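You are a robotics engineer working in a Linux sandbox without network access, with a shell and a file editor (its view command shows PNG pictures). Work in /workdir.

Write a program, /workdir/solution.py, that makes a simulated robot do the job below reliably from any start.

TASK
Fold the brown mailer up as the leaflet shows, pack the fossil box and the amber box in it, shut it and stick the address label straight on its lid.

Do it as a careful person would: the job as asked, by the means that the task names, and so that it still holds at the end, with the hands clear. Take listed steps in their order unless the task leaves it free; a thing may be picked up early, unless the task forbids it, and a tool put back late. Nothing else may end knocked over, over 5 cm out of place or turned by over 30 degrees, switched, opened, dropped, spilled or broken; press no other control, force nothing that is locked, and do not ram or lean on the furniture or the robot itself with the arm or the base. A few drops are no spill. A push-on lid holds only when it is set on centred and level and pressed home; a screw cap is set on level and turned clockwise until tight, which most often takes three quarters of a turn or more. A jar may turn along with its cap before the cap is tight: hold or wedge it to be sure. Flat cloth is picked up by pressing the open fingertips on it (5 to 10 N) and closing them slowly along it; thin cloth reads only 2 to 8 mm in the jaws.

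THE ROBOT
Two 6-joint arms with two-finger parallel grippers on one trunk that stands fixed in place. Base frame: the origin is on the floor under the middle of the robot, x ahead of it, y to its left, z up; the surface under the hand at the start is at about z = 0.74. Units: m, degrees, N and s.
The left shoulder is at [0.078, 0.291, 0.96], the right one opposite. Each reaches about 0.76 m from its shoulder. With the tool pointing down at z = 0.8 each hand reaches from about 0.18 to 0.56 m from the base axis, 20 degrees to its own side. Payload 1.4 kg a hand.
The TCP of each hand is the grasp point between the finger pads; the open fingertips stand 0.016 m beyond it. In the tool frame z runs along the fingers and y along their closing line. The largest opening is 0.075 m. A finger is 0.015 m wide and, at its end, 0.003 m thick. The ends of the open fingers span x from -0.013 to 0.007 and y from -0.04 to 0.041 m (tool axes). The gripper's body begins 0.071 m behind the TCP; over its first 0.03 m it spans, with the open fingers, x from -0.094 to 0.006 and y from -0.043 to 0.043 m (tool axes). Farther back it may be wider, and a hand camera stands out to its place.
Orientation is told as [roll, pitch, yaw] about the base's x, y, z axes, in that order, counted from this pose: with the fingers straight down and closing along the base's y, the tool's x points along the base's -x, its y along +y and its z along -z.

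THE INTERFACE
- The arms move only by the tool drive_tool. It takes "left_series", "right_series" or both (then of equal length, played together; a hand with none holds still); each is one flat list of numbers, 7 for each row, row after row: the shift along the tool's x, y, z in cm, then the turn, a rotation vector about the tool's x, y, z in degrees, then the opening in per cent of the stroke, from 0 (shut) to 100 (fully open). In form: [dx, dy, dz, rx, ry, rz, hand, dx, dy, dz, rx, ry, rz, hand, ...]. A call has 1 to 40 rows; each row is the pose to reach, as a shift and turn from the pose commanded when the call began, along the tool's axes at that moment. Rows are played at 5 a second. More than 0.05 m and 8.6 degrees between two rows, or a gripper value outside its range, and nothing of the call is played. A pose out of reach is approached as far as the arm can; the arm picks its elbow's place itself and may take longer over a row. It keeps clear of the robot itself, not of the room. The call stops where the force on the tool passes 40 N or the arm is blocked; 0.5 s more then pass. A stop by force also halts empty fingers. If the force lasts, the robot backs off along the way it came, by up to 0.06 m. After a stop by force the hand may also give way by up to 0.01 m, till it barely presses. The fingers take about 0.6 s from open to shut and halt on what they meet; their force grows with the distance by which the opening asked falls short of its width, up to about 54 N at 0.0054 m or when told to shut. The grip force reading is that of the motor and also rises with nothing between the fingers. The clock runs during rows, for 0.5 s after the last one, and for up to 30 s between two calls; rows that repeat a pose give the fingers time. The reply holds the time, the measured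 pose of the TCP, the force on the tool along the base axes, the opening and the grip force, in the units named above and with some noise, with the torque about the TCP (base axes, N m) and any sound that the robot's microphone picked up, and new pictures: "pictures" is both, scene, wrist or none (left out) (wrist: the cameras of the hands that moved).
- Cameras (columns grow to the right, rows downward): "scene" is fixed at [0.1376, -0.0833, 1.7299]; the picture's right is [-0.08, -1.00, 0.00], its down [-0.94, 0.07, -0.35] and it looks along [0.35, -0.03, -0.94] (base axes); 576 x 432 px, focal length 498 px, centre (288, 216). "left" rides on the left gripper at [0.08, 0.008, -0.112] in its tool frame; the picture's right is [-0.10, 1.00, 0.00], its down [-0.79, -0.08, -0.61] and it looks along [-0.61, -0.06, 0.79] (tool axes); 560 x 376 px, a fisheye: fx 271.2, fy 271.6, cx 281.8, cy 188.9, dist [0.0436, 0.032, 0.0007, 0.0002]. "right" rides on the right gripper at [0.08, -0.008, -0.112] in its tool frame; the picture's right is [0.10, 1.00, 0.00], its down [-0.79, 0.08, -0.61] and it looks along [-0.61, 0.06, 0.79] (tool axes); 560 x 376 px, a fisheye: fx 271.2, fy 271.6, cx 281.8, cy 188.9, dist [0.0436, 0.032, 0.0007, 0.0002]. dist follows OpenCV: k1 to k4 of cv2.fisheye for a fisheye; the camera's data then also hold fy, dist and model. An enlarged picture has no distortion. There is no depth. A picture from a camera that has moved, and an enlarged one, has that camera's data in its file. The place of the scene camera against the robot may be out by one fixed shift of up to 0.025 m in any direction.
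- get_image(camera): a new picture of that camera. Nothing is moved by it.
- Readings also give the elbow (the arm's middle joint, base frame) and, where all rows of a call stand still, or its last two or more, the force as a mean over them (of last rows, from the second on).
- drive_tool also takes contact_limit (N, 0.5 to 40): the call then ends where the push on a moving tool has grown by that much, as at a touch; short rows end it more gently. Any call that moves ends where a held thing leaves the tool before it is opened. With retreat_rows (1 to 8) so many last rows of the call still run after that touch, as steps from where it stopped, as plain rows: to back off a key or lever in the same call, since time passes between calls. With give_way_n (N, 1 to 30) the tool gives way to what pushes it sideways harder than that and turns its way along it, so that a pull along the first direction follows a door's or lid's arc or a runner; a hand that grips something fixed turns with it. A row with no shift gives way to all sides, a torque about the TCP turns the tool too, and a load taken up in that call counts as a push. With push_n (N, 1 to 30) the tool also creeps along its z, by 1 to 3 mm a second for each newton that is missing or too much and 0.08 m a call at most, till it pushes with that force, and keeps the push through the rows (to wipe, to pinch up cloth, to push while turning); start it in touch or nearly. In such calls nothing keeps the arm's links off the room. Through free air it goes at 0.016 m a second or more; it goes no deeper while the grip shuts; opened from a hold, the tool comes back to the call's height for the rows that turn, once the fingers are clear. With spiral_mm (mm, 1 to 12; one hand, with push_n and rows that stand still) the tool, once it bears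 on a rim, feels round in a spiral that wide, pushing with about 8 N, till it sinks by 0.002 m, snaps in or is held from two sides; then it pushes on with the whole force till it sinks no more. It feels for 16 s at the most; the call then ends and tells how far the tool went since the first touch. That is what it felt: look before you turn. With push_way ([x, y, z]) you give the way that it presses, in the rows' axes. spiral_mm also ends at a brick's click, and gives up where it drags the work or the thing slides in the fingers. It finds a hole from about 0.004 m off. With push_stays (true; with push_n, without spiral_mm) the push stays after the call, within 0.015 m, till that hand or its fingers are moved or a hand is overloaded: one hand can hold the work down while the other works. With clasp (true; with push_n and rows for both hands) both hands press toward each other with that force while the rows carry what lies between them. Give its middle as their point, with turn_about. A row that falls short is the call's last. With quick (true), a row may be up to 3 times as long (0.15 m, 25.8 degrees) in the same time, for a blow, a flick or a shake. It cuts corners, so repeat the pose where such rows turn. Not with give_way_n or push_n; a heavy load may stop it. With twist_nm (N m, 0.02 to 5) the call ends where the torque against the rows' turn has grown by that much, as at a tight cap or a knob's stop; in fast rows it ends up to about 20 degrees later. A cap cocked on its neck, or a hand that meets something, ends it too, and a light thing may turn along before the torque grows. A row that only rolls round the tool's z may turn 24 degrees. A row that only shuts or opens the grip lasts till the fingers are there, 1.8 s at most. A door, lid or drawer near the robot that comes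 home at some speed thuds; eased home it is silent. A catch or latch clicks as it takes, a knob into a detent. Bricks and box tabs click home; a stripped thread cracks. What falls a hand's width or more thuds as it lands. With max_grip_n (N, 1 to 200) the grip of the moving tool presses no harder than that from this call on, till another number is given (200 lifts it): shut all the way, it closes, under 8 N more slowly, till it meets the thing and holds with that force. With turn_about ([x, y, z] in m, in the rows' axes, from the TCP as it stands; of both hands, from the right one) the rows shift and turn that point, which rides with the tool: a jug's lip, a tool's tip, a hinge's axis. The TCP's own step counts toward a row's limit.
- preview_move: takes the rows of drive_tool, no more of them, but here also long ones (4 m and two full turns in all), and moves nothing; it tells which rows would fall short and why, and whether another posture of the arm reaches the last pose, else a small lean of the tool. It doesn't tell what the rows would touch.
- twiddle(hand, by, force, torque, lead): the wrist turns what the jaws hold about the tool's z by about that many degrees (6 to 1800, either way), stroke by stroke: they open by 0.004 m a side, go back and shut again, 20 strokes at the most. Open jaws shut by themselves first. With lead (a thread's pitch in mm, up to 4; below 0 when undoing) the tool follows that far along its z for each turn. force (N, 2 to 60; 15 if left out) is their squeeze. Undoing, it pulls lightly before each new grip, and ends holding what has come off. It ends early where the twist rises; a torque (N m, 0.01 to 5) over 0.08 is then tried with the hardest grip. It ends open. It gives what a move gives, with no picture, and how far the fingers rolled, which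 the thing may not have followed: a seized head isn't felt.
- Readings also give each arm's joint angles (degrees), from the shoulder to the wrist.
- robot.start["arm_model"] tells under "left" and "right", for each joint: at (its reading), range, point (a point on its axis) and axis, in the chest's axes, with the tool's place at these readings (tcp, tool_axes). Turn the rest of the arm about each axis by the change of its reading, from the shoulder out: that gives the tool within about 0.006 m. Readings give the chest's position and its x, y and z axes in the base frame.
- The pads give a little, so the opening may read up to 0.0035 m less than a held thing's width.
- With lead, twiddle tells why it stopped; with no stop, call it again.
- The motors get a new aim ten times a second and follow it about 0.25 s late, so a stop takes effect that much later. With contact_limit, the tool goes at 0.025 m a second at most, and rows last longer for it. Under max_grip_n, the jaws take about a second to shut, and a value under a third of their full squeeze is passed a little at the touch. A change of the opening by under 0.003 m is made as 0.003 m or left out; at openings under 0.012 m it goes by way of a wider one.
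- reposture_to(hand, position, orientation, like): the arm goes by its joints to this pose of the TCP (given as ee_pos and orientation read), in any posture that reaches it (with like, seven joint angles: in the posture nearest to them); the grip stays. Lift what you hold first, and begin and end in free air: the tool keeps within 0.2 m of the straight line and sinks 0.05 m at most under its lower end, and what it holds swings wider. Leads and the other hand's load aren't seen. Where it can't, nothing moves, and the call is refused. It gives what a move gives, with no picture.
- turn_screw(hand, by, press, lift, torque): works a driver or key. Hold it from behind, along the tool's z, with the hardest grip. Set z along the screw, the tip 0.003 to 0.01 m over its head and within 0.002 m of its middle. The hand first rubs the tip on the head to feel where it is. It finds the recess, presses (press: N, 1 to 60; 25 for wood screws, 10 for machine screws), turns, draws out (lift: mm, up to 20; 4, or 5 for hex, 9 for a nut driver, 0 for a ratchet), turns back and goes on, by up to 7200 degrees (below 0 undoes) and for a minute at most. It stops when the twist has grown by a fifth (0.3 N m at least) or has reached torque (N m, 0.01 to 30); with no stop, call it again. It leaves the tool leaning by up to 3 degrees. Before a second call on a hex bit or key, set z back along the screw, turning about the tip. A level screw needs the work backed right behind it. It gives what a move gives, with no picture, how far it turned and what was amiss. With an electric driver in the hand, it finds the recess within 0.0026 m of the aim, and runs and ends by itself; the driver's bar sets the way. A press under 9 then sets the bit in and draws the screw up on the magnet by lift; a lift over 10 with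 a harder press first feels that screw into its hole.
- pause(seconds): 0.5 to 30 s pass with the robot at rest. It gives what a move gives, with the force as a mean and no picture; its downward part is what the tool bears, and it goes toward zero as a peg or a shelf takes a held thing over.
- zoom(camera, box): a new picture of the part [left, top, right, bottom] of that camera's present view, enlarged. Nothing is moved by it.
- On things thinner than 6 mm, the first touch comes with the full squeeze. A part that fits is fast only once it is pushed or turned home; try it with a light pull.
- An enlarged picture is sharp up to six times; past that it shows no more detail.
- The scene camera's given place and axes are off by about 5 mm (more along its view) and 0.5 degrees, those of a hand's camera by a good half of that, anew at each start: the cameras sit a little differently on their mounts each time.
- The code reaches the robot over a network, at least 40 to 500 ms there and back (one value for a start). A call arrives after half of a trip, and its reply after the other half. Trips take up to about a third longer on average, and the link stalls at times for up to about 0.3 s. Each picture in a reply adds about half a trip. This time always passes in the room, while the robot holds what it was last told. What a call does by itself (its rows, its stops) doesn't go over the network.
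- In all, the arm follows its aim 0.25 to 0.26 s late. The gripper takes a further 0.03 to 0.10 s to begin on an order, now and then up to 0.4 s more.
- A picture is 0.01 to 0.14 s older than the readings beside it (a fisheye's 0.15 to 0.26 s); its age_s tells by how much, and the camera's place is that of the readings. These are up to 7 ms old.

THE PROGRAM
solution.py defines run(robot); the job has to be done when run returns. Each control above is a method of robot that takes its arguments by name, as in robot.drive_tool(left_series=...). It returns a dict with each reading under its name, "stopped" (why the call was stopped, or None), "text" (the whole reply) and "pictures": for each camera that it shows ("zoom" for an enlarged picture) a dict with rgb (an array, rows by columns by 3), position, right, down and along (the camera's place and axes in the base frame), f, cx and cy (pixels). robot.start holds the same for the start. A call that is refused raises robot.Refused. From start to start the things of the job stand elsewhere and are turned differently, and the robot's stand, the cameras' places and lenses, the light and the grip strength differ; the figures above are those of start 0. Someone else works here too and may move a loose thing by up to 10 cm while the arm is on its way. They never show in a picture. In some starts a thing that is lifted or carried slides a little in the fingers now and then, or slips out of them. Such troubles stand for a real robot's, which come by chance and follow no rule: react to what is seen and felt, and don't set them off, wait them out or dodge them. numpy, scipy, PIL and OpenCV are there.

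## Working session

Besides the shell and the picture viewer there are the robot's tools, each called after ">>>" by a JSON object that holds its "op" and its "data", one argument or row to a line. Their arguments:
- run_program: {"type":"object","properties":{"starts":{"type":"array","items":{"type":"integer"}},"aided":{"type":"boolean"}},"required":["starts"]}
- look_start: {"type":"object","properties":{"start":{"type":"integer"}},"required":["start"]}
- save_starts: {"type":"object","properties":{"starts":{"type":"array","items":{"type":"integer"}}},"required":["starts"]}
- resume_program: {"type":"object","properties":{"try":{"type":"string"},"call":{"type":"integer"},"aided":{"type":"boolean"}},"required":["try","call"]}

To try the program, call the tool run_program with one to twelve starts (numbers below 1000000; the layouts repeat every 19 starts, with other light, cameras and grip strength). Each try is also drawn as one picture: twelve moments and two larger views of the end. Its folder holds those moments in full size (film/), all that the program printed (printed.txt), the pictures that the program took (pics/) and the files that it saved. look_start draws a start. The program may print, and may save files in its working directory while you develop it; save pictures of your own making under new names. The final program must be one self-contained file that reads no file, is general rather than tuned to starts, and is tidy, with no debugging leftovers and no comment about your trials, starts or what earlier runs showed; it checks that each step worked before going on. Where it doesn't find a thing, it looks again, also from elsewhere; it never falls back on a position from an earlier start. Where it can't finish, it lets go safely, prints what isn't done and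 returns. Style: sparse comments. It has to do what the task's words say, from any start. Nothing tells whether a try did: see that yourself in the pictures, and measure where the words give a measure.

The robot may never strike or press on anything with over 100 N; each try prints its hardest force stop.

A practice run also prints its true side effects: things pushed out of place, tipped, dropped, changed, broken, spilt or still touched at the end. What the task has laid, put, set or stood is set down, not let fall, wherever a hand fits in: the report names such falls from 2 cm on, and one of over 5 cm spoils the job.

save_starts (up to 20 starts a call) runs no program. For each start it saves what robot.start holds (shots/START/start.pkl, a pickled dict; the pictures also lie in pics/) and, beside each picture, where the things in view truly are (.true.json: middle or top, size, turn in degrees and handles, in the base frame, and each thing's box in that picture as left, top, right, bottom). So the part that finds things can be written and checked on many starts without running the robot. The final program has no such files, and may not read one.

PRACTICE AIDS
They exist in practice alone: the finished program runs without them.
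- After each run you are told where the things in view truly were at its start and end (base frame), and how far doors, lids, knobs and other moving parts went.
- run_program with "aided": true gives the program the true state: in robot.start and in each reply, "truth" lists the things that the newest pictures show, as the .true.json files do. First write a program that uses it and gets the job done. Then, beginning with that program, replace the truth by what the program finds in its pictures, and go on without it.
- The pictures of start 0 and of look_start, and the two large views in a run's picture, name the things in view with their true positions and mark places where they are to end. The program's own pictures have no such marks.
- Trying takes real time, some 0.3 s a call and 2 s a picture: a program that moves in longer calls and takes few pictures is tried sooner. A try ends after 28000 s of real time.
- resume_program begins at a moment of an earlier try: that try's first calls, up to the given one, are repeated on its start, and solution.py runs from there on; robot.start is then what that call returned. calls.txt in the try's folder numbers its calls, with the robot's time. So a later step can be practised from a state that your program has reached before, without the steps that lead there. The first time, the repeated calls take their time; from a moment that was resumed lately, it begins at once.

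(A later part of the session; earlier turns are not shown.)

```bash
cd /workdir; ls; cat dev.py; cat tmp/L2.py; cat mk.py; cat sum.sh lg.sh
```

```text
core.py
dev.py
dry.py
ed.py
flt.sh
job.py
lg.sh
log.txt
mk.py
mk.sh
mont.py
old
pics
runs
shots
show.sh
solution.py
start0
sum.sh
tmp
vis.py
# development harness (not part of the final program)
import pickle,base64,traceback,sys,time
np.set_printoptions(precision=1,suppress=True,linewidth=200)
TRUE_NAMES={'front wall':'front','back wall':'back','lid':'lid','tuck flap':'tuck',**{f'{a} {b}':c+a[0].upper() for a in('left','right') for b,c in(('front ear','earF'),('back ear','earB'),('lid wing','wing'),('outer wall','outer'),('wall top','top'),('inner wall','inner'))}}
class Dev:log=open('log.txt','w');now={};pics=();n=0;clock=0;until=None;split=False;ck=None
def LOG(*a):print(*a,file=Dev.log,flush=True)
class Counted:
    def __init__(s,r): s.r_=r;s.start=r.start;s.Refused=r.Refused
    def __getattr__(s,k):
        def f(**a):
            if Dev.n>=Dev.stop:Dev.stop=9999;raise KeyError('stop')
            try:out=getattr(s.r_,k)(**a)
            except s.Refused as e:LOG('   REFUSED',str(e)[:200]);raise
            Dev.n+=1;Dev.clock=out.get('clock',Dev.clock);t=out.get('truth')
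            if t and out.get('pictures'):Dev.now={x['name']:x for x in(t['things'] if isinstance(t,dict) else t)}
            ex=[l for l in out['text'].split('\n') if k=='drive_tool' and not l.startswith(('left_','right_','clock','chest','left joints','right joints','truth','stops so far'))]
            if ex:LOG('   TEXT',str(ex)[:230])
            return out
        return f
def truths():return {TRUE_NAMES[k[13:]]:x['now'] for k,x in Dev.now.items() if k[13:] in TRUE_NAMES and 'now' in x}
def caller():
    f=sys._getframe(2);o=[]
    while f and len(o)<2:
        n=f.f_code.co_name
        if n not in('go','move','swing','go','<lambda>','sight','look','survey','attempt','_attempt','<dictcomp>'):o.append(n)
        f=f.f_back
    return '<'.join(o)
def angles(b,all=True):
    t=truths();return ' '.join(f"{k}={a:.0f}"+(f'({t[k]:.0f})' if k in t else '') for k,a in b.ang.items() if max(abs(a),abs(t.get(k,0)))>3 and(k not in b.fixed or abs(a-t.get(k,a))>3))
_go,_fit,_fm,_ft,_attempt,_best=Rig.go,Rig.fit,fit_mailer,fit_thing,attempt,best_place
def go(s,paths,**k):
    who=caller();pic=any(re.search(p,who) for p in Dev.pics) and not who.startswith('aside')
    if pic and Dev.split and len(paths)==1 and len(listed(*paths.values()))>3 and not sys._getframe(1).f_code.co_name=='swing':
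        for w in listed(*paths.values()):go(s,{h:w for h in paths},**k)
        return
    _go(s,paths,**k,**({'pictures':'both'} if pic else{}))
    for h in paths if not who.startswith('aside') else():
        w=s.now(h);LOG('  ',Dev.n,who,HAND[h][0],w.p.round(),'err',s.tip(h)-w.p,'F',s.force(h),'w',round(s.A[h].w,1),*([f'{k}={v:.0f}' for k,v in truths().items() if abs(v)>3 and k not in s.fixed] if pic else[]))
def dumped(f):
    def g(cam,C0,y0,S,*name):
        out=f(cam,C0,y0,S,*name);Dev.hits=out[2:];pickle.dump((cam.raw,C0,y0,S,out[0],name[0] if name else truths()),open(f'fit_{Dev.n:03d}.pkl','wb'));return out
    return g
def fit(s,cam,C,J,loose,thing):
    h=LEFT if J[:,9:39].any() else RIGHT if J[:,39:69].any() else 0;old=s.tip(h) if h else 0;share=_fit(s,cam,C,J,loose,thing);m=Dev.now.get(thing or 'brown mailer');k=THING if thing else 0
    est=np.r_[s.x[k:k+2],np.degrees(s.x[k+2])];err=m and est-[*np.array(m['centre'][:2])*1000,m['yaw']+90]
    LOG(' L',Dev.n,HAND.get(h,'scene'),'FAILED'*(not share),'%d/%.2f'%Dev.hits,thing or '',est.round(),'err',err if m else '-',*(['tip',s.tip(h)-old] if h else[]),'' if thing else angles(s));return share
def attempt(b,what,step,done=lambda:True,tries=3):
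    def loud():
        save(b)
        try:step()
        except Trouble as t:LOG('* TROUBLE',Dev.n,what,':',t,[f.name for f in traceback.extract_tb(t.__traceback__)][1:-1]);raise
    def said():
        ok=done();LOG('*',Dev.n,what,'ok' if ok else 'NOT OK',np.r_[b.x[:2],np.degrees(b.x[2])].round(),angles(b));return ok
    return _attempt(b,what,loud,said,tries)
def best_place(b,steps,later=()):
    t=time.time();w,p=_best(b,steps,later);LOG(' plan',getattr(steps[0],'func',steps[0]).__name__,getattr(steps[0],'keywords',''),b.x[:3]*[1,1,57.3],round(w),(p*[1,1,57.3]).round(),comfort(b,steps,np.array([b.x[:3],p])),round(time.time()-t,1));return w,p
Rig.go,Rig.fit,fit_mailer,fit_thing=go,fit,dumped(_fm),dumped(_ft)
def save(b):
    d={n:v for n,v in vars(b).items() if n not in('r','A','eye')};d['A']={h:{n:vars(v) if n in('goal','K') else v for n,v in vars(a).items()} for h,a in b.A.items()}
    d['eye']={n:v for n,v in vars(b.eye).items() if n not in('rgb','feat','raw')};d['at']=Dev.clock,Dev.n;pickle.dump(d,open(f'at_{Dev.n}.pkl','wb'))
def rest(b,first=0,until=None):
    for k in range(first,until or len(STAGES)):save(b);LOG('* STAGE',k,'call',Dev.n,'t',Dev.clock,STAGES[k].__name__);STAGES[k](b)
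    save(b)
def restore(robot,d):
    mk=lambda c,v:(lambda o:(vars(o).update(v),o)[1])(c.__new__(c));b=mk(Rig,d);b.r=robot;b.eye=mk(Cam,d['eye']);b.eye.rgb=np.zeros((432,576,3));b.A={h:mk(Arm,v) for h,v in d['A'].items()}
    for h,k in ARM.items():a=b.A[h];a.K=mk(Kin,a.K);a.goal=mk(P,a.goal);a.x=b.x[k:k+30]
    return b
def run(robot):
    robot=Counted(robot)
    try:
        clock,ck,code=min(Dev.jobs,key=lambda j:abs(j[0]-robot.start['clock']))
        if ck:b=restore(robot,pickle.loads(base64.b64decode(ck)));Dev.clock,Dev.n=b.at
        else:b=Rig(robot)
        exec(code,{**globals(),'b':b});save(b);LOG('* ALL DONE',Dev.n,Dev.clock)
    except Exception as e:LOG('* END',Dev.n,repr(e)[:200],[(f.name,f.lineno) for f in traceback.extract_tb(e.__traceback__)][-4:])
    robot.get_image(camera='scene');LOG('* truth',' '.join(f'{k}={v:.0f}' for k,v in truths().items() if abs(v)>3))
import pickle,glob,sys
exec(''.join(open('/workdir/'+f).read() for f in('vis.py','core.py','job.py')))
np.set_printoptions(precision=1,suppress=True,linewidth=200)
def load(run,n):
    d=pickle.load(open(f'/workdir/runs/{run}/at_{n}.pkl','rb'));mk=lambda c,v:(lambda o:(vars(o).update(v),o)[1])(c.__new__(c));b=mk(Rig,d);b.r=None;b.eye=mk(Cam,d['eye']);b.A={h:mk(Arm,v) for h,v in d['A'].items()}
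    for h,k in ARM.items():a=b.A[h];a.K=mk(Kin,a.K);a.goal=mk(P,a.goal);a.x=b.x[k:k+30]
    return b
# mk.py [-p regex] [-s] [-x extra.py] [-n stopcall] 'code' | 'RUN:call:code' ...
import sys,base64,pickle,re
a=sys.argv[1:];pics=[];split=0;extra='';stop=9999;jobs=[]
while a:
    x=a.pop(0)
    if x=='-p':pics.append(a.pop(0))
    elif x=='-s':split=1
    elif x=='-n':stop=int(a.pop(0))
    elif x=='-x':extra=open(a.pop(0)).read()
    elif re.match(r'\d+_\w+:\d+:',x):
        d,n,code=x.split(':',2);d=d.replace('_','_start') if re.fullmatch(r'\d+_\d+',d) else d;raw=open(f'runs/{d}/at_{n}.pkl','rb').read()
        jobs.append((pickle.loads(raw)['at'][0],base64.b64encode(raw).decode(),code));print(d,n)
    else:jobs.append((0,None,x))
open('solution.py','w').write(''.join(open(f).read() for f in('vis.py','core.py','job.py','dev.py'))+extra+f'\nDev.pics={pics};Dev.split={split};Dev.stop={stop};Dev.jobs={jobs}\n')
compile(open('solution.py').read(),'s','exec')
# sum.sh N [regex]: short summary of the last N runs
for d in $(ls -d runs/* | tail -${1:-1}); do echo "== $d"; grep -E "^\*|TEXT|REFUSED|FAILED${2:+|$2}" $d/log.txt | grep -Ev "click, click|STAGE|(moving|finding) the mailer ok|holding the front wall ok${V:+|$V}" | sed -E 's/the commanded pose is now the measured one//;s/\(the readings are from after the stop\)//;s/  +/ /g;s/\. / /g;s/\.\]/]/g' | cut -c1-${W:-170}; done
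# lg.sh RUN FROM TO
awk -v a=$2 -v b=$3 '{n=($1=="L"||$1=="*")?$2:$1} n+0==n{k=n} k>=a&&k<=b' runs/$1/log.txt | cut -c1-${4:-170} | sed 's/  */ /g;s/\. / /g;s/\.\]/]/g'
```

```bash
cd /workdir; cat job.py
```

```text
class Unfinished(Exception):
    """A part of the job could not be done."""
def table(*rows):
    T=np.array(rows,float);return lambda a:[np.interp(a,T[:,0],c) for c in T.T[1:]]
def sight(b,h,thing=None):
    if not(b.look(h,thing) or b.look(h,thing)):raise Trouble(f'the {thing or "mailer"} is not where it was')
def find_mailer(b):
    cam=b.picture('scene');score,x,y,yaw=spot_mailer(cam,b.scene(),b.ang,b.x[:2])
    if norm([x,y,2*yaw]-b.x[:3]*[1,1,2/rad(1)])>18 and score>.4:b.assume(0,[x,y,rad(yaw)],[5,5,.05])
    b.doubt(5);return b.survey()
def beside(h): return(GRID[...,0]>200)&(GRID[...,0]<720)&(abs(GRID[...,1]-h*215)<325)
def find(b,thing):
    """Looks for a thing with the scene camera, with the arms out of its way."""
    b.aside()
    for _ in range(3):
        score,x,y,yaw=spot_thing(b.picture('scene'),b.scene(),thing,beside(RIGHT if thing==LABEL else LEFT));b.expect_thing(x,y,rad(yaw),FOOT[thing])
        if score>.3 and b.survey(thing)>.4:return True
def holds_box(b): return b.A[LEFT].goal.g==0 and b.A[LEFT].w>38
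def withdraw(b,h):
    w=b.now(h).slack()
    with suppress(Trouble):b.move(h,[w,w if h==LEFT and holds_box(b) else w.but(g=max(w.g,25))],hold=2)
    with suppress(Trouble):b.aside(h)
def recover(b):
    """Takes the hands that hold nothing away and finds the mailer again."""
    for h in HAND:
        if h not in b.holding:withdraw(b,h)
    b.doubt(4)
    if not(b.holding and b.survey()):b.holding.clear();b.aside();find_mailer(b)
def attempt(b,what,step,done=lambda:True,tries=3):
    """Does a step until its check holds."""
    for _ in range(tries):
        try:
            step()
            if done():return
        except Trouble as trouble:print(f'{what}: {trouble}');recover(b)
    raise Unfinished(what)
def look_round(b):
    b.aside();b.x[:3]=370,0,0;cam=b.picture('scene');_,x,y,yaw=spot_mailer(cam,b.scene(),b.ang,b.x[:2]);b.assume(0,[x,y,rad(yaw)],[25,25,.1])
    if not b.survey():raise Trouble('the mailer is not to be seen')
    stand=inv(b.M)@frame(Rz(np.clip(yaw,-10,10)),[np.clip(x,340,400),np.clip(y,-70,70),TABLE])
    for k,(p,o) in enumerate((((0,140,110),(-40,5,0)),((60,150,70),(-10,15,-20)))):
        views={h:W(h,p,o,75).moved(stand) for h in HAND};b.go({h:w if k else b.arc(h,w) for h,w in views.items()},free=.5)
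        for h in HAND:
            if not k:b.check_mount(h)
            sight(b,h)
    C=b.scene();spot=lambda found:frame(Rz(found[3]),[*found[1:3],TABLE]);one,two=(np.array(spot_thing(cam,C,n,beside(LEFT))[1:3]) for n in(FOSSIL,AMBER))
    tray=spot([0,*(one+two)/2,np.degrees(np.arctan2(*(one-two)[::-1]))]);feeder=spot(spot_thing(cam,C,LABEL,beside(RIGHT)));board=spot(spot_board(cam,C))@frame(Ry(15))
    b.obstacles=[block(tray,(-105,105),(-55,55),(-50,22)),block(feeder,(-14,105),(-60,60),(-50,75)),block(feeder,(-38,0),(-50,50),(70,78)),block(board,(0,200),(-210,210),(-50,330))];b.edge=spot_edge(cam,C)
def slide(b,goal,press=6):
    """Drags the mailer by a fingertip of each hand."""
    shift=lambda t:inv(b.M)@frame(Rv(UP*(b.x[2]+(goal[2]-b.x[2])*t)),[*(b.x[:2]+(goal[:2]-b.x[:2])*t),TABLE])
    spots=[((X,120),(yaw,pitch,roll)) for X in(-20,0,25) for yaw,pitch,roll in((-90,12,0),(-90,20,-12),(-60,25,0),(-45,40,0))]
    level=LID*('lid' in b.fixed)
    if level:spots=[((0,60),(0,pitch,-30)) for pitch in(0,25)]
    elif b.ang['back']<5:spots+=[((85,60),(-90,25,-12))]
    elif b.ang['back']>40:spots=[spot for spot in spots if spot[0][0]<0 and not spot[1][2]]
    worth=lambda h,p,o:ease(b,h,[W(h,[*p,level+z],o).moved(shift(t)) for z in(0,60) for t in(0,1)],b.obstacles)
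    grips={h:max(spots,key=lambda spot:worth(h,*spot)) for h in HAND};at=lambda h,z,F=0:W(h,[*grips[h][0],level+z],grips[h][1],F=(0,0,-F))
    b.go({h:b.arc(h,[at(h,110).but([-20,h*50,0]),at(h,50)]) for h in HAND})
    for h in HAND:sight(b,h)
    b.go({h:at(h,14) for h in HAND},free=1);b.go({h:at(h,2,press) for h in HAND},step=4);drag=.55*press
    for _ in range(4):
        local={h:b.tip(h) for h in HAND};paths={}
        for h in HAND:
            way=[at(h,2,press).but(p=[*local[h][:2],level+2]).moved(shift(t)) for t in np.linspace(0,1,5)];speed=np.gradient([w.p for w in way],axis=0)
            paths[h]=[w.but(F=w.F+drag*v/max(norm(v),2)) for w,v in zip(way,speed)]
        b.go(paths,step=12);drag=min(drag+.6,.8*press);one,two=(app(b.M,b.tip(h)) for h in HAND);heading=lambda v:np.arctan2(*-v[:2]*[1,-1])
        b.x[2]=heading(one-two)-heading(local[LEFT]-local[RIGHT]);b.x[:2]=((one+two)/2-Rv(UP*b.x[2])@(local[LEFT]+local[RIGHT])/2)[:2];b.doubt(7)
        seen=[b.look(h) for h in HAND]
        if not all(seen) or norm((goal-b.x[:3])*[1,1,120])<7 or max(norm((b.tip(h)-at(h,2).p)*[1,1.3,0]) for h in HAND)>28:break
    here={h:at(h,2).but(p=b.tip(h)) for h in HAND};b.go({h:[w.but(F=-UP*3),w.but(UP*15)] for h,w in here.items()});b.aside();b.doubt(3);find_mailer(b)
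def carry(b,h,goal):
    """Drags the mailer by its pinched front wall."""
    w=b.now(h);light=w.but(F=-UP*2);b.move(h,light);b.x[:3]=goal;b.move(h,light,step=12);b.move(h,w,hold=3);b.doubt(7);b.survey();b.look(h);b.move(h,w.but(p=[*b.tip(h)[:2],w.p[2]]))
def comfort_here(b,steps): return comfort(b,steps,b.x[None,:3])[0]
def settle(b,steps,later=(),enough=20):
    """Brings the mailer to where the hands can do these steps."""
    for _ in range(4):
        if comfort_here(b,steps)>enough and(not later or comfort_here(b,later)>5):return
        standing='front' in b.fixed and 'lid' not in b.fixed
        if standing and not b.holding:take_front(b,max(HAND,key=lambda h:comfort_here(b,do(take_front,h))))
        goal=best_place(b,steps,later)[1];later=();enough=min(enough,14)
        if norm((goal-b.x[:3])*[1,1,120])<10:return
        if standing:carry(b,*b.holding,goal)
        else:slide(b,goal)
def make_room(b,steps,later=()): attempt(b,'moving the mailer',lambda:settle(b,steps,later))
def work(b,what,step,h,done=lambda:True,tries=3): attempt(b,what,lambda:(settle(b,do(step,h),enough=3),step(b,h)),done,tries)
def press_down(b,h,where,p,o,F,g,pull=(0,0),aside=0):
    if b.holding.get(h)==where:return
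    at=lambda z,F=(0,0,0):W(h,[*p[:2],p[2]+z],o,g,0,F)
    b.swing(h,[at(110).but([-50*aside,h*70*aside,0]),at(40)]);sight(b,h);b.move(h,at(17));b.move(h,at(2),step=6);b.move(h,at(0,[*pull,-F]));b.holding[h]=where
def lift_off(b,h,z):
    w=b.now(h).slack();b.move(h,[w.but(UP*4),w.but(UP*z)]);b.holding.pop(h,None)
class Flap:
    """A free edge of a panel, lifted to bend a crease of yield moment M; the creases in give bend along elastically."""
    def __init__(s,b,h,panel,point,normal,hinge,M,yaw,give={},held='base'):
        vars(s).update(b=b,h=h,panel=next(iter(named(LEFT,**{panel:0}))),p=np.array([*point,CARD/2]),n=np.array([*normal,0.]),hinge=hinge,M=M,yaw=yaw,give=give,held=held)
        s.way=-np.sign(s.n@Rz(yaw)[:,1]);s.g=30;s.off=np.zeros(3);s.flat=unit(s.n);s.before={k:b.angle(h,k) for k in give};s.note()
    def note(s): s.rest=max(s.b.angle(s.h,s.hinge),0);s.most=max(14,s.rest/.45+10)
    def measure(s,rest):
        s.b.expect(8,s.h,**{s.hinge:rest});s.b.look(s.h);s.b.survey();s.note()
    def load(s,a): return np.clip((a-s.rest)/(s.most-s.rest),0,1)
    def frame(s,a,more=0):
        T=fold(named(LEFT,**{s.hinge:a+more},**{k:s.before[k]+v*s.load(a) for k,v in s.give.items()}));return inv(T[s.held])@T[s.panel]
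    def edge(s,a): return app(s.frame(a),s.p)+s.off
    def lever(s,a,inset=0): return app(s.frame(a,1)-s.frame(a),s.p-inset*s.n)/rad(1)
    def finger(s,p,lean,pitch,F=(0,0,0)): return W(s.h,p,(s.yaw,pitch,s.way*lean),s.g,-s.way,np.array(F))
    def at(s,a,lean,pitch,inset=0,N=0,load=1):
        T=s.frame(a);F=-N*T[:3,:3]@s.n;v=s.lever(a,inset);F=F+T[:3,2]*(s.M*s.load(a)-F@v)/(T[:3,2]@v)
        return s.finger(app(T,s.p-inset*s.n)+s.off,lean,pitch,F*load+.2*N*UP)
    def flick(s,N,top,pitch,lean=8):
        """Catches the edge of a flat panel on a finger's pad and lifts it; tells whether it stayed on the pad."""
        b,h=s.b,s.h;e=s.p*[1,1,0];p=e+s.n*9;w=lambda p,F=(0,0,0):s.finger(p,lean,pitch,F)
        b.swing(h,[w(p+UP*90-s.n*30),w(p+UP*35)]);sight(b,h);b.move(h,w(p+UP*12),step=4,free=1);b.move(h,w(p-UP),step=3);e=e+UP*b.tip(h)[2]
        b.move(h,[w(e+s.n*9,-UP),w(e,-s.n*2-UP)],step=2,hold=1);b.move(h,[w(e,-s.n*2-UP*4.5),w(e,-s.n*N-UP*4)],step=2);s.off=(b.tip(h)*[1,h,1]-s.p)*[1,1,0]
        b.move(h,[s.at(0,lean,pitch,0,N).but(UP*2)]+[s.at(a,lean,pitch,0,N) for a in(7,14,top)],step=24);held=b.force(h)*[1,h,1]@s.n<-1.8
        s.most,s.rest=top,.43*(top-10);back=s.rest+.2*(top-s.rest)
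        b.move(h,[s.at(back,lean,pitch,0,2),s.at(back,lean,pitch,-14,0,0)],step=14);s.off*=0;s.measure(s.rest if held else 3);return held
    def loosen(s,*how):
        if not any(s.edge(s.rest)[2]>18 or s.flick(*how) and s.edge(s.rest)[2]>11 for _ in range(6)):raise Trouble('the edge does not come up')
    def lifting(s,a,N,tilt,depth):
        lean,pitch=tilt(a)[:2];v=s.lever(a);shut=s.g==0
        up=rad(np.clip(lean-18*shut+14,0,90-np.degrees(np.arctan2(-v@s.flat,v[2]))));d=UP*np.sin(up)-s.flat*np.cos(up)
        return s.finger(s.edge(a)-UP*depth-s.flat*(depth*np.tan(rad(lean))-shut*(3+.3*depth)),lean,pitch,d*max(N,s.M*s.load(a)/(d@v)))
    def under(s,N,tilt,top,depth=14,step=7):
        """Gets a finger under the raised edge and lifts it to the angle top."""
        b,h,a0=s.b,s.h,s.rest;beside=lambda z:s.finger(s.edge(s.rest)+s.flat*12+UP*z,*tilt(s.rest)[:2])
        if norm(b.now(h).p-beside(30).p)>70:b.swing(h,beside(70));sight(b,h)
        b.move(h,beside(28));sight(b,h);s.note();a0=s.rest;first=min(depth,s.edge(a0)[2]-7)
        b.move(h,beside(6),step=6,free=1);b.move(h,beside(-first),step=6);b.move(h,[s.lifting(a0,N*.6,tilt,first),s.lifting(a0,N,tilt,first)],step=4)
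        b.move(h,[s.lifting(a0+(top-a0)*t,N,tilt,first+(depth-first)*t) for t in(.08,.2,.4,.6,.8,1)],step=step)
    def let_down(s,tilt,top,keep):
        s.most,s.rest=top,max(s.rest,keep*(top-10));s.b.move(s.h,[s.lifting(a,.3,tilt,14) for a in np.linspace(top,s.rest,4)[1:]],step=14)
        s.b.move(s.h,s.b.now(s.h).slack().but(s.n*[16,16*s.h,0]))
def wing(b,h,hinge,yaw,give,held='base'): return Flap(b,h,'wing',(200.5,98.4),(.947,.321),hinge,320,yaw,give,held)
def crease_back(b,h):
    press_down(b,-h,'base',(0,-5,3),(-90,30,0),15,30,(3,-1));f=wing(b,h,'back',-64,dict(lid=13,wing=10));tilt=table((0,18,15),(50,15,35))
    f.loosen(4,32,12);f.under(1.5,tilt,58,step=14);f.let_down(tilt,58,.45);f.measure(f.rest)
def crease_front(b,h):
    """Holds the front wall down and lifts all the rest by a wing."""
    press_down(b,-h,'front wall',(-65,15,3),(-90,14,0),15,0,(2,-1));f=wing(b,h,'front',-80,dict(back=25,lid=7,wing=5),'front');tilt=table((0,12,20),(14,22,30),(42,12,30))
    def held(front,back,g=0):
        T=fold({'front':front,'back':back,'lid':6});p=app(inv(T['front'])@T['wingL'],f.p-18*f.n);x,_,z=p+[54,0,0]
        return W(h,p,(-90,30,front+back-84),g,0,np.array([-z,0,x])*320/(x*x+z*z))
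    f.under(1,tilt,f.most,18,14);start=f.most,f.before['back']+25;b.move(h,held(*start,6),step=8);b.move(h,held(*start),hold=3);b.check_pinch(h)
    b.move(h,[held(30,41),held(43,36)],step=10);b.wait(8);b.move(h,held(38,36).on(h).but(g=30),step=10);f.let_down(tilt,43,.5);lift_off(b,-h,60)
    b.expect(5,front=15,back=b.ang['back']);b.expect(8,h,wing=5);b.look(-h);b.look(h);b.survey()
def hold_side(b,h): press_down(b,h,'side',(-15,186,3),(0,0,0),22,30)
def raise_back(b,h):
    hold_side(b,-h);f=wing(b,h,'back',-85,dict(lid=13,wing=10));f.g=0
    tilt=table((20,18,25,14),(55,18,43,14),(85,15,45,14),(100,15,45,42),(135,0,40,42));f.under(1.5,tilt,max(65,f.rest+8),step=14);f.give=dict(lid=9,wing=5);extra=0
    for angles in((80,88),(100,112),(124,134)):
        path=[f.at(a,*tilt(a)) for a in angles];b.move(h,[w.but(F=w.F+extra) for w in path],step=10);extra=.7*(b.force(h)-path[-1].F)*[1,1,0]
    b.wait(25);f.most,f.rest=135,77
    b.move(h,[f.at(a,*tilt(a)) for a in np.linspace(135,f.rest,5)[1:]]+[f.at(f.rest-12,*tilt(f.rest)[:2],inset) for inset in(14,-25)],step=14)
    b.move(h,b.now(h).but([0,h*80,0]));b.expect(20,back=75);b.expect(8,h,wing=b.angle(h,'wing'));b.aside(h);b.survey()
def press_back(b,h):
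    hold_side(b,-h);tilt=table((60,-36,-50),(75,-24,-46),(100,-10,-40),(125,0,-25),(145,-5,-12))
    def at(a,F=0,off=0,down=0):
        T=fold({'back':a})['back'];return W(h,app(T,[101,66,-6-off]),(0,*tilt(a)),F=T[:3,2]*F-UP*down)
    way_in=lambda w:[w.but([-30,h*130,110]),w.but([12,h*90,70]),w.but([6,h*30,22]),w]
    b.swing(h,way_in(at(b.ang['back'],0,9))[:2]);sight(b,h);a0=b.ang['back'];b.move(h,way_in(at(a0,0,9))[2:],step=15,free=1)
    b.move(h,[at(a,7*(a-a0)/(135-a0)) for a in np.linspace(a0,133,7)],step=9);b.expect(5,back=138)
    for k in range(7):
        b.expect(5,back=max(138,b.ang['back']));b.expect(8,earBL=-8,earBR=-8);b.survey()
        if b.ang['back']>142.5:break
        b.move(h,at(138+k,7+k*.6,0,2+k*1.2),step=5,hold=5)
    b.wait(30);b.move(h,[at(a,7*(a-86)/54) for a in np.linspace(140,86,5)],step=12);b.move(h,way_in(at(81,0,9))[::-1],step=20)
    b.expect(8,back=86);b.expect(7,earBL=-9,earBR=-9);b.aside();b.survey()
def raise_front(b,h):
    press_down(b,-h,'floor',(-3,50,3),(-90,38,0),20,42,(-3,0),1);f=Flap(b,h,'front',(-112.6,56),(-1,0),'front',320,-90)
    f.under(2,table((15,25,25),(55,22,35),(86,0,35)),86,18);grip=lambda z,pitch,g,F:W(h,(-54,58,z),(-90,pitch,0),g,0,F)
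    b.move(h,[grip(40,36,6,(5.5,0,0)),grip(9,36,6,(5.5,0,-3))],step=8);b.move(h,grip(9,36,0,(0,0,-3)),hold=3);b.check_pinch(h)
    w=b.now(-h).slack();b.move(-h,[w.but(UP*5),w.but([0,-h*60,70]),w.but([0,-h*140,110])]);b.aside(-h)
    b.move(h,grip(3,30,0,(0,0,-20)),hold=10);b.holding[h]='front';b.fix(front=90);b.doubt(4);b.survey()
def take_front(b,h):
    if b.holding.get(h)=='front':return
    at=lambda z,g,F=0:W(h,(-55,47+(z-36)*.4,z),(-90,35,0),g,0,(0,0,-F))
    b.swing(h,[at(130,44).but([-20,0,0]),at(85,44)]);sight(b,h);b.move(h,at(36,44),step=12,free=1);b.move(h,at(36,0),hold=3);b.check_pinch(h)
    b.move(h,at(36,0,15),hold=3);b.holding[h]='front';b.doubt(4);b.survey()
def let_go(b,h):
    if h not in b.holding:return
    w=b.now(h).slack();b.move(h,[w,w.but([-6,0,3],g=36)],hold=2);b.move(h,w.but([-6,h*30,70],g=36),step=12);b.aside(h)
def turn_ear(b,h,ear,wall,tilt,r,height,top,M=100):
    """Sweeps an ear or a wing round past its place and lets it spring back; wall gives its carrier's angle meanwhile."""
    parent,_,pivot,outline=PANELS[ear+'L'];X=np.sign(outline[0][0])*(54+height)
    def at(a,load=1,off=0):
        T=fold({**b.ang,parent:wall(a),ear+'L':a})[ear+'L'];return W(h,app(T,[X,pivot+r-min(a,60)/6,-3-off]),tilt(a),F=T[:3,2]*M*load/r)
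    first=lambda:at(b.angle(h,ear),0,14);b.swing(h,[first().but([0,h*25,150]),first().but([0,h*25,60])],step=20);sight(b,h);a0=b.angle(h,ear)
    b.move(h,[first().but([0,h*25,30]),first()],step=20);b.move(h,[at(a0,0)]+[at(a) for a in np.linspace(max(14,a0+10),top,8)],step=7);b.insist(h);b.wait(8);rest=.6*(top-10)
    b.move(h,[at(a,load) for a,load in zip(np.linspace(top,rest,4)[1:],(.6,.3,0))]+[at(rest,0,10)],step=12)
    w=b.now(h);b.move(h,[w.but([-10,h*25,40]),w.but([-25,h*50,100])]);b.expect(30,h,**{ear:rest})
    if parent not in b.fixed:b.expect(8,**{parent:wall(top)})
    b.look(h);b.expect(5,h,**{ear:b.angle(h,ear)});b.aside(h);b.survey()
def back_ear(b,h):
    free='back' not in b.fixed;wall=lambda a:np.interp(a,(0,14,60,125),(b.ang['back'],88,84,75) if free else(89,89,88,84))
    turn_ear(b,h,'earB',wall,table((0,15,12,-45),(45,15,15,-45),(90,0,42,-40),(150,-10,46,-27)),39,22,150 if free else 145)
def front_ear(b,h): turn_ear(b,h,'earF',lambda a:88,lambda a:(-90,38,0),38,28,126)
def nudge_back(b,h):
    at=lambda X,Y=106,Z=104,F=0:W(h,(X,Y,Z),(0,22,-35),F=(-F,0,0));X=86+120/np.tan(rad(b.ang['back']))
    b.swing(h,[at(0,200,120),at(X,175,110),at(X)]);b.move(h,at(57,F=1),step=10);b.move(h,at(90),step=10);b.move(h,[at(95,175,110),at(0,200,120)])
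    b.expect(8,back=84);b.aside(h);b.survey()
def U(a): return np.array([0,np.cos(rad(a)),np.sin(rad(a))])
SIDE=np.array([-5,85.6,1.4]);SIDE_PITCH=27
def lift_side(b,h):
    f=Flap(b,h,'inner',(-5,207.2),(0,1),'top',80,5,dict(outer=10,inner=13));f.loosen(3,45,8);f.yaw=0;f.under(1,table((15,25,10),(57,10,SIDE_PITCH)),57,18)
    held=lambda outer,psi,M,g=0,r=38:W(h,SIDE+59.1*U(outer)+6.8*U(psi-8)+r*U(psi),(0,SIDE_PITCH,psi-90),g,0,U(outer+90)*M/59)
    b.move(h,held(10,80,70,6),step=8);b.move(h,held(10,80,70),hold=3);b.check_pinch(h)
    b.move(h,[held(16,82,190),held(35,90,190),held(55,97,200),held(70,101,210),held(80,104,230)],step=8);b.wait(3)
    b.move(h,[held(60,85,100),held(40,65,0),held(40,65,0,24),held(40,65,0,24,85)],step=12);b.move(h,b.now(h).but(U(-25)*[1,45*h,45]))
    b.expect(10,h,outer=40,top=20);b.expect(3,h,inner=1);b.look(h);b.survey()
def roll_side(b,h):
    """Stands the outer wall up and turns the inner wall over it with the open fingers."""
    a0=b.angle(h,'outer');p0=b.angle(h,'top')+b.angle(h,'inner')
    def spot(outer,phi,r,off=0):
        top=min(phi-min(8,(phi-p0)/4),95);corner=SIDE+59.1*U(outer);return corner,corner+6.8*U(outer+top)+(r-6.8)*U(outer+phi)+(2.5+off)*U(outer+phi-90)
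    def push(outer,phi,r,off=0):
        corner,p=spot(outer,phi,r,off);F=np.linalg.solve([np.cross([1,0,0],p-c)[1:] for c in(SIDE,corner)],[200*(outer-a0)/(90-a0),80*min(1,(phi-p0)/28)])
        return W(h,p,(0,SIDE_PITCH,-42),44,-1,[0,*F])
    def turn(phi,r,F):
        back=np.array([SIDE[0],87.2,35]);d=spot(90,phi,r)[1]-back;return W(h,back,(0,SIDE_PITCH,-np.degrees(np.arctan2(d[2],-d[1]))),norm(d),1,[0,*F])
    b.move(h,[push(a0,p0,70,25),push(a0,p0,22,14)],step=15,free=1)
    b.move(h,[push(a0,p0,22),push((a0+90)/2,p0+11,23),push(89,52,25),push(90,68,26),push(90,82,28)],step=7)
    b.expect(15,h,outer=60,top=55,inner=20);b.move(h,[turn(95,28,(-3,-2.7)),turn(115,29,(-4,-3)),turn(135,30,(-4.5,-3)),turn(155,32,(-4.5,-3))],step=7)
    if norm(b.tip(h)-b.now(h).p)>16:raise Trouble('the inner wall does not turn in')
def astride(h,z,g,F=(0,0,0),X=SIDE[0],Y=82.2,roll=0): return W(h,(X,Y,z),(0,SIDE_PITCH,roll),g,0,F)
def turn_down(b,h):
    at=partial(astride,h,Y=74,roll=4);b.move(h,[at(30,24,(0,-3,-6),Y=76),at(12,28,(0,-3,-11)),at(12,28,(0,-3,0))],step=4)
def lock_side(b,h):
    """Pinches both walls and pushes the inner one down until its tabs click into the floor."""
    b.clicks=0;b.expect(12,h,outer=88,top=80,inner=95)
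    for X,grip,push in((-5,11,26),(-5,16,29),(-18,13,29),(8,13,29)):
        at=partial(astride,h,X=X);b.move(h,at(14,0,roll=4),hold=6,max_grip_n=200);b.move(h,at(14,0),max_grip_n=grip,hold=3)
        b.move(h,at(12,0,(7,0,-push)),hold=10);b.move(h,at(7,0,(4,0,-20)),max_grip_n=200,hold=3);b.move(h,[at(9,0),at(12,26)],hold=2)
        if b.clicks:break
    b.move(h,astride(h,84,26,X=-30),step=12);b.aside(h)
def close_side(b,h):
    if b.angle(h,'outer')<30:lift_side(b,h)
    if b.angle(h,'top')+b.angle(h,'inner')<150:roll_side(b,h);turn_down(b,h)
    else:b.swing(h,[astride(h,100,44,X=-30,Y=74),astride(h,14,44,Y=74)],step=12)
    lock_side(b,h)
def side_steps(h): return [partial(step,h=h) for step in(back_ear,front_ear,close_side)]
def fold_side(b,h):
    name=HAND[h];make_room(b,side_steps(h))
    work(b,f'folding in the {name} back ear',back_ear,h,lambda:b.angle(h,'earB')>(72 if 'back' in b.fixed else 78))
    if b.ang['back']<82:work(b,'standing the back wall up',nudge_back,h,lambda:b.ang['back']>80)
    work(b,f'folding in the {name} front ear',front_ear,h,lambda:b.angle(h,'earF')>68)
    work(b,f'rolling the {name} side wall',close_side,h,lambda:b.clicks>0)
    b.fix(h,outer=89.6,top=82,inner=98,earF=90,earB=90,front=89.5,back=89.5);b.doubt(4);b.survey()
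def box_grip(p,g=0,F=0,roll=0): return W(LEFT,p,(0,30,roll),g,0,(0,0,-F))
def in_mailer(b,thing): return(abs((inv(b.M)@b.place(thing))[:2,3])<(50,75)).all()
def take_box(b,thing):
    pick=lambda z,g,turn,roll:box_grip((-6,0,z),g,0,roll).moved(inv(b.M)@b.place(thing)@frame(Rz(turn)));width=SIZE[thing][1]
    how=max(product((0,180),(0,-10,10,-20,20)),key=lambda how:min(ease(b,LEFT,[pick(z,72,*how) for z in(7,80)]),24)-abs(how[1])/2)
    b.swing(LEFT,pick(80,72,*how));sight(b,LEFT,thing);b.move(LEFT,pick(40,72,*how),free=1);sight(b,LEFT,thing)
    b.move(LEFT,pick(7,72,*how),step=12);b.put_back=b.A[LEFT].goal;b.move(LEFT,pick(7,0,*how),hold=4,max_grip_n=14);b.check_pinch(LEFT,width-6,width+4)
    b.move(LEFT,pick(25,0,*how),step=12);b.check_pinch(LEFT,width-6,width+4)
def put_box(b,width=50,Y=-28):
    held=partial(b.check_pinch,LEFT,width-6,width+4);at=lambda X,z,*grip:box_grip((X,Y,z),*grip)
    b.swing(LEFT,box_grip((-45,190,100)));held();b.move(LEFT,at(-20,90),free=1);held();sight(b,LEFT)
    b.move(LEFT,[at(-5,55),at(-3,14)],step=12);held();b.move(LEFT,at(-3,9,0,2),step=4,hold=2);b.move(LEFT,at(-3,9,width+5,1),hold=3,max_grip_n=200)
    b.move(LEFT,[box_grip(p,width+5) for p in((-5,Y*.85,40),(-25,Y*.7,90),(-45,190,110))],step=15)
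def pack(b,thing,Y):
    def step():
        if not holds_box(b):
            if not find(b,thing):raise Trouble(f'the {thing} is not to be seen')
            if in_mailer(b,thing):return
            take_box(b,thing)
        put_box(b,SIZE[thing][1],Y)
    attempt(b,f'packing the {thing}',step,lambda:not find(b,thing) or in_mailer(b,thing),5)
def fold_wing(b,h):
    take_front(b,-h);lid=table((0,0),(14,10),(60,8),(90,2),(160,-4))
    turn_ear(b,h,'wing',lambda a:lid(a)[0],table((0,15,12,-45),(45,15,15,-45),(90,0,42,-40),(160,-10,56,-27)),40,121,160,80)
def bend_tuck(b,h,top=76,lean=42):
    take_front(b,-h);upright=fold({'back':90})['tuck']
    def at(a,g=0,out=0,M=0):
        w=W(h,app(upright,[244+out*np.cos(rad(lean)),48+out*np.sin(rad(lean)),CARD/2]),(-90,lean,0),g)
        return w.moved(fold({**b.ang,'tuck':a})['tuck']@inv(upright)).but(F=(M/103,0,0))
    a0=b.ang['tuck'];b.swing(h,[at(a0,44,70).but([-40,h*70,0]),at(a0,44,50)]);sight(b,h);b.move(h,at(a0,44),step=12,free=1);b.move(h,at(a0),hold=3);b.check_pinch(h)
    b.move(h,[at(a,M=170) for a in np.linspace(max(a0,14),top,4)]);b.wait(6);rest=.6*(top-10)
    b.move(h,[at(rest),at(rest,30),at(rest,30,50)],step=15);b.expect(12,tuck=rest);b.expect(3,lid=0);b.look(h);b.aside(h);b.survey()
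def shut(b,h,Y=24,r=35):
    """Takes the corner of lid and tuck flap between the fingers, leads the flap in, and presses the lid down."""
    def spots(lid,tuck,off=0):
        T=fold({**b.ang,'lid':lid,'tuck':tuck});return app(T['tuck'],[216+r,Y,-off]),app(T['lid'],[216-r,Y,0]),app(T['lid'],[(112.9,Y,0),(216,Y,0)])
    def hand(p,tilt,g,side,F):
        w=W(h,p,(-90,25,0),g,side,F);R=Ry(-tilt)@w.R;return w.but(-2.5*R[:,2],R=R)
    def press(lid,tuck,tilt,g,moments=(0,0),off=0):
        p,_,hinges=spots(lid,tuck,off);Fx,Fz=np.linalg.solve(np.cross([0,-1,0],p-hinges)[:,::2],moments);return hand(p,tilt,g,-1,(Fx,0,Fz))
    def grip(lid):
        front,rear,hinges=spots(lid,118);p=(front+rear)/2;d=rear-front;x,_,z=hinges[0]-p;down=min(4.5,200/x)
        return hand(p,np.degrees(np.arctan2(d[2],d[0])),norm(d),0,((200-down*x)/z,0,-down))
    home=lambda lid,tilt,g,F:hand(spots(lid,90)[1],tilt,g,1,(0,0,-F));clear=lambda off:press(b.ang['lid'],b.ang['tuck'],0,66,off=off)
    b.swing(h,[clear(12).but([-30,h*130,30]),clear(12).but(UP*30)]);b.expect(4,lid=b.ang['lid']);sight(b,h);b.move(h,clear(10),step=15,free=1)
    a0=b.ang['tuck'];lid=b.ang['lid']+12;first=[clear(0),press(lid,a0+10,0,66,(170,55))]
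    b.move(h,first+[press(lid,a,(60-a)/3,66-(a-60)/5,(170,165*min(1,(a-a0)/(.8*a0+10)))) for a in np.linspace(a0+25,112,4)],step=6,hold=2)
    b.move(h,grip(lid),step=7,hold=3)
    if norm((b.tip(h)-b.now(h).p)[::2])>12:b.expect(15,tuck=50);raise Trouble('the tuck flap does not fold')
    b.move(h,[grip(a) for a in np.linspace(lid,66,5)[1:]],step=7)
    b.move(h,[home(67,14,46,4.5),home(70,8,60,4.5),home(80,4,64,5),home(90,0,66,6)],step=7);b.move(h,home(90,0,66,14),hold=5);b.wait(10)
    b.expect(10,lid=88);b.expect(3,tuck=88);b.aside(h);b.doubt(6);b.survey()
def slope(a): return np.array([-np.cos(rad(a)),0,np.sin(rad(a))])
LID=61;ADDRESS=frame(p=(3,-20,LID));BAR=np.array([-12.5,0,0]);BITE=14
def label_grip(O,tilt): return lambda p,g=0:P(p,Ry(tilt)@np.c_[[0,1,0],UP,[1,0,0]],g,-1).moved(O)
def pinch_path(O,tilt):
    w=label_grip(O,tilt);at=lambda a:BAR+25*slope(a)-BITE*slope(tilt)
    peel=[w(BAR+[du,0,dz]+(25-BITE)*slope(tilt)) for du,dz in((1,12),(8,32),(16,56),(5,95))]
    return [w(at(0)+[-16,0,55],60),w(at(0)+[-16,0,-1],60)]+[w(at(tilt*k),60*(1-k)) for k in(0,.5,1)]+peel
def take_label(b):
    """Gets a finger under the label's free end, pinches it and peels it off."""
    if not find(b,LABEL):raise Trouble('the label is not to be seen')
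    path=lambda tilt:pinch_path(inv(b.M)@b.place(LABEL),tilt);tilt=max(range(30,76,9),key=lambda t:ease(b,RIGHT,path(t),b.obstacles[1:2])-t*.4);b.swing(RIGHT,path(tilt)[0],free=1)
    for k in(1,2):sight(b,RIGHT,LABEL);b.move(RIGHT,path(tilt)[k],step=7,free=1)
    b.look(RIGHT,LABEL);b.move(RIGHT,path(tilt)[3:5],step=4,hold=3);b.move(RIGHT,path(tilt)[5:],step=10)
def hold_lid(b): press_down(b,LEFT,'lid',(32,68,LID),(0,0,-42),12,0)
def lay_label(b,tilt=48):
    """Lays the label down from its far end, and draws the finger out from under it."""
    hold_lid(b);grip=label_grip(ADDRESS,tilt);at=lambda far,middle,z=0:grip([37.5,0,z]+25*slope(tilt*far)+25*slope(tilt*middle)+(25-BITE)*slope(tilt))
    b.swing(RIGHT,at(1,1,60),free=1);b.look(RIGHT);b.move(RIGHT,at(1,1,12),step=8,free=1);b.look(RIGHT);b.move(RIGHT,[at(1,1),at(.5,.67),at(0,.33),at(0,0)],step=4)
    w=at(0,0).but(g=14);b.move(RIGHT,w,hold=2);b.move(RIGHT,[w.but([-12,0,-3]),w.but([-28,0,0],F=(-3,0,0)),w.but([-40,0,25],F=(-3,0,0))],step=4);b.aside(RIGHT);b.aside(LEFT)
def label_on_lid(b):
    find_mailer(b);O=b.M@ADDRESS;b.expect_thing(*O[:2,3],b.x[2],O[2,3]);return b.survey(LABEL)>.4
def smooth_label(b):
    at=lambda u,z,F=0:W(RIGHT,(u,0,z),(0,20,0),40,0,(0,0,-F)).moved(ADDRESS);b.swing(RIGHT,at(25,50));sight(b,RIGHT)
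    for u in(25,0,-25):b.move(RIGHT,[at(u,20),at(u,8)]);b.move(RIGHT,[at(u,0),at(u,0,5)],step=5,hold=2);lift_off(b,RIGHT,20)
    b.aside()
def do(step,*hands): return [partial(step,h=h) for h in hands]
def crease_steps(h): return do(crease_back,h)+do(crease_front,h)
def raise_steps(h): return do(raise_back,h)+do(press_back,h)
def handier(b,steps,later=lambda h:(),bias=0): return max(HAND,key=lambda h:best_place(b,steps(h),steps(h)+list(later(h)))[0]+bias*h)
def survey_table(b): attempt(b,'finding the mailer',lambda:look_round(b))
def crease_walls(b):
    h=handier(b,crease_steps,raise_steps);make_room(b,crease_steps(h),crease_steps(h)+raise_steps(h))
    work(b,'creasing the back wall',crease_back,h,lambda:b.ang['back']>14)
    work(b,'creasing the front wall',crease_front,h,lambda:b.ang['front']>11,4);b.aside()
def stand_back(b):
    h=handier(b,raise_steps);make_room(b,raise_steps(h))
    work(b,'raising the back wall',raise_back,h,lambda:b.ang['back']>58)
    work(b,'setting the back wall',press_back,h,lambda:b.ang['back']>72)
def stand_front(b):
    both=lambda h:do(raise_front,h)+side_steps(-h);h=handier(b,lambda h:do(raise_front,h),both);make_room(b,do(raise_front,h),both(h))
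    work(b,'raising the front wall',raise_front,h)
def first_side(b): fold_side(b,-next(iter(b.holding)))
def second_side(b):
    h,=b.holding;let_go(b,h);work(b,'holding the front wall',take_front,-h);fold_side(b,h)
def pack_boxes(b):
    make_room(b,[partial(put_box,Y=Y) for Y in(-28,31)])
    for h in HAND:let_go(b,h)
    b.doubt(4);b.survey();pack(b,FOSSIL,-28);fell_left=in_mailer(b,FOSSIL) and(inv(b.M)@b.place(FOSSIL))[1,3]>0;pack(b,AMBER,-35 if fell_left else 31);find_mailer(b)
def fold_lid(b):
    for h in(RIGHT,LEFT):
        let_go(b,h);work(b,'holding the front wall',take_front,-h);make_room(b,do(fold_wing,h))
        work(b,f'folding the {HAND[h]} wing',fold_wing,h,lambda:b.angle(h,'wing')>78)
    make_room(b,do(bend_tuck,LEFT)+do(shut,LEFT)+[lambda b:(b.holding.clear(),lay_label(b))])
    work(b,'bending the tuck flap',bend_tuck,LEFT,lambda:b.ang['tuck']>25)
def shut_lid(b):
    let_go(b,RIGHT);b.doubt(4);b.survey();attempt(b,'shutting the lid',lambda:shut(b,LEFT),lambda:b.ang['lid']>86);b.fix(lid=91,tuck=88,wingL=92,wingR=92)
def label_lid(b):
    attempt(b,'sticking the label on',lambda:(settle(b,[lay_label],enough=8),take_label(b),lay_label(b)),lambda:label_on_lid(b),2)
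    attempt(b,'pressing the label down',lambda:smooth_label(b))
STAGES=[survey_table,crease_walls,stand_back,stand_front,first_side,second_side,pack_boxes,fold_lid,shut_lid,label_lid]
def give_up(b):
    """Sets down a box that is still held, and takes both hands away."""
    b.holding.clear()
    if holds_box(b):
        with suppress(Trouble):w=b.put_back.moved(inv(b.M));b.swing(LEFT,[w.but(UP*60,g=0),w.but(UP*2,g=0),w],hold=3)
    for h in HAND:withdraw(b,h)
def run(robot):
    b=Rig(robot)
    try:
        for stage in STAGES:stage(b)
    except(Unfinished,Trouble) as reason:
        print(f'Not done: {reason}, and what comes after it.');give_up(b)
```

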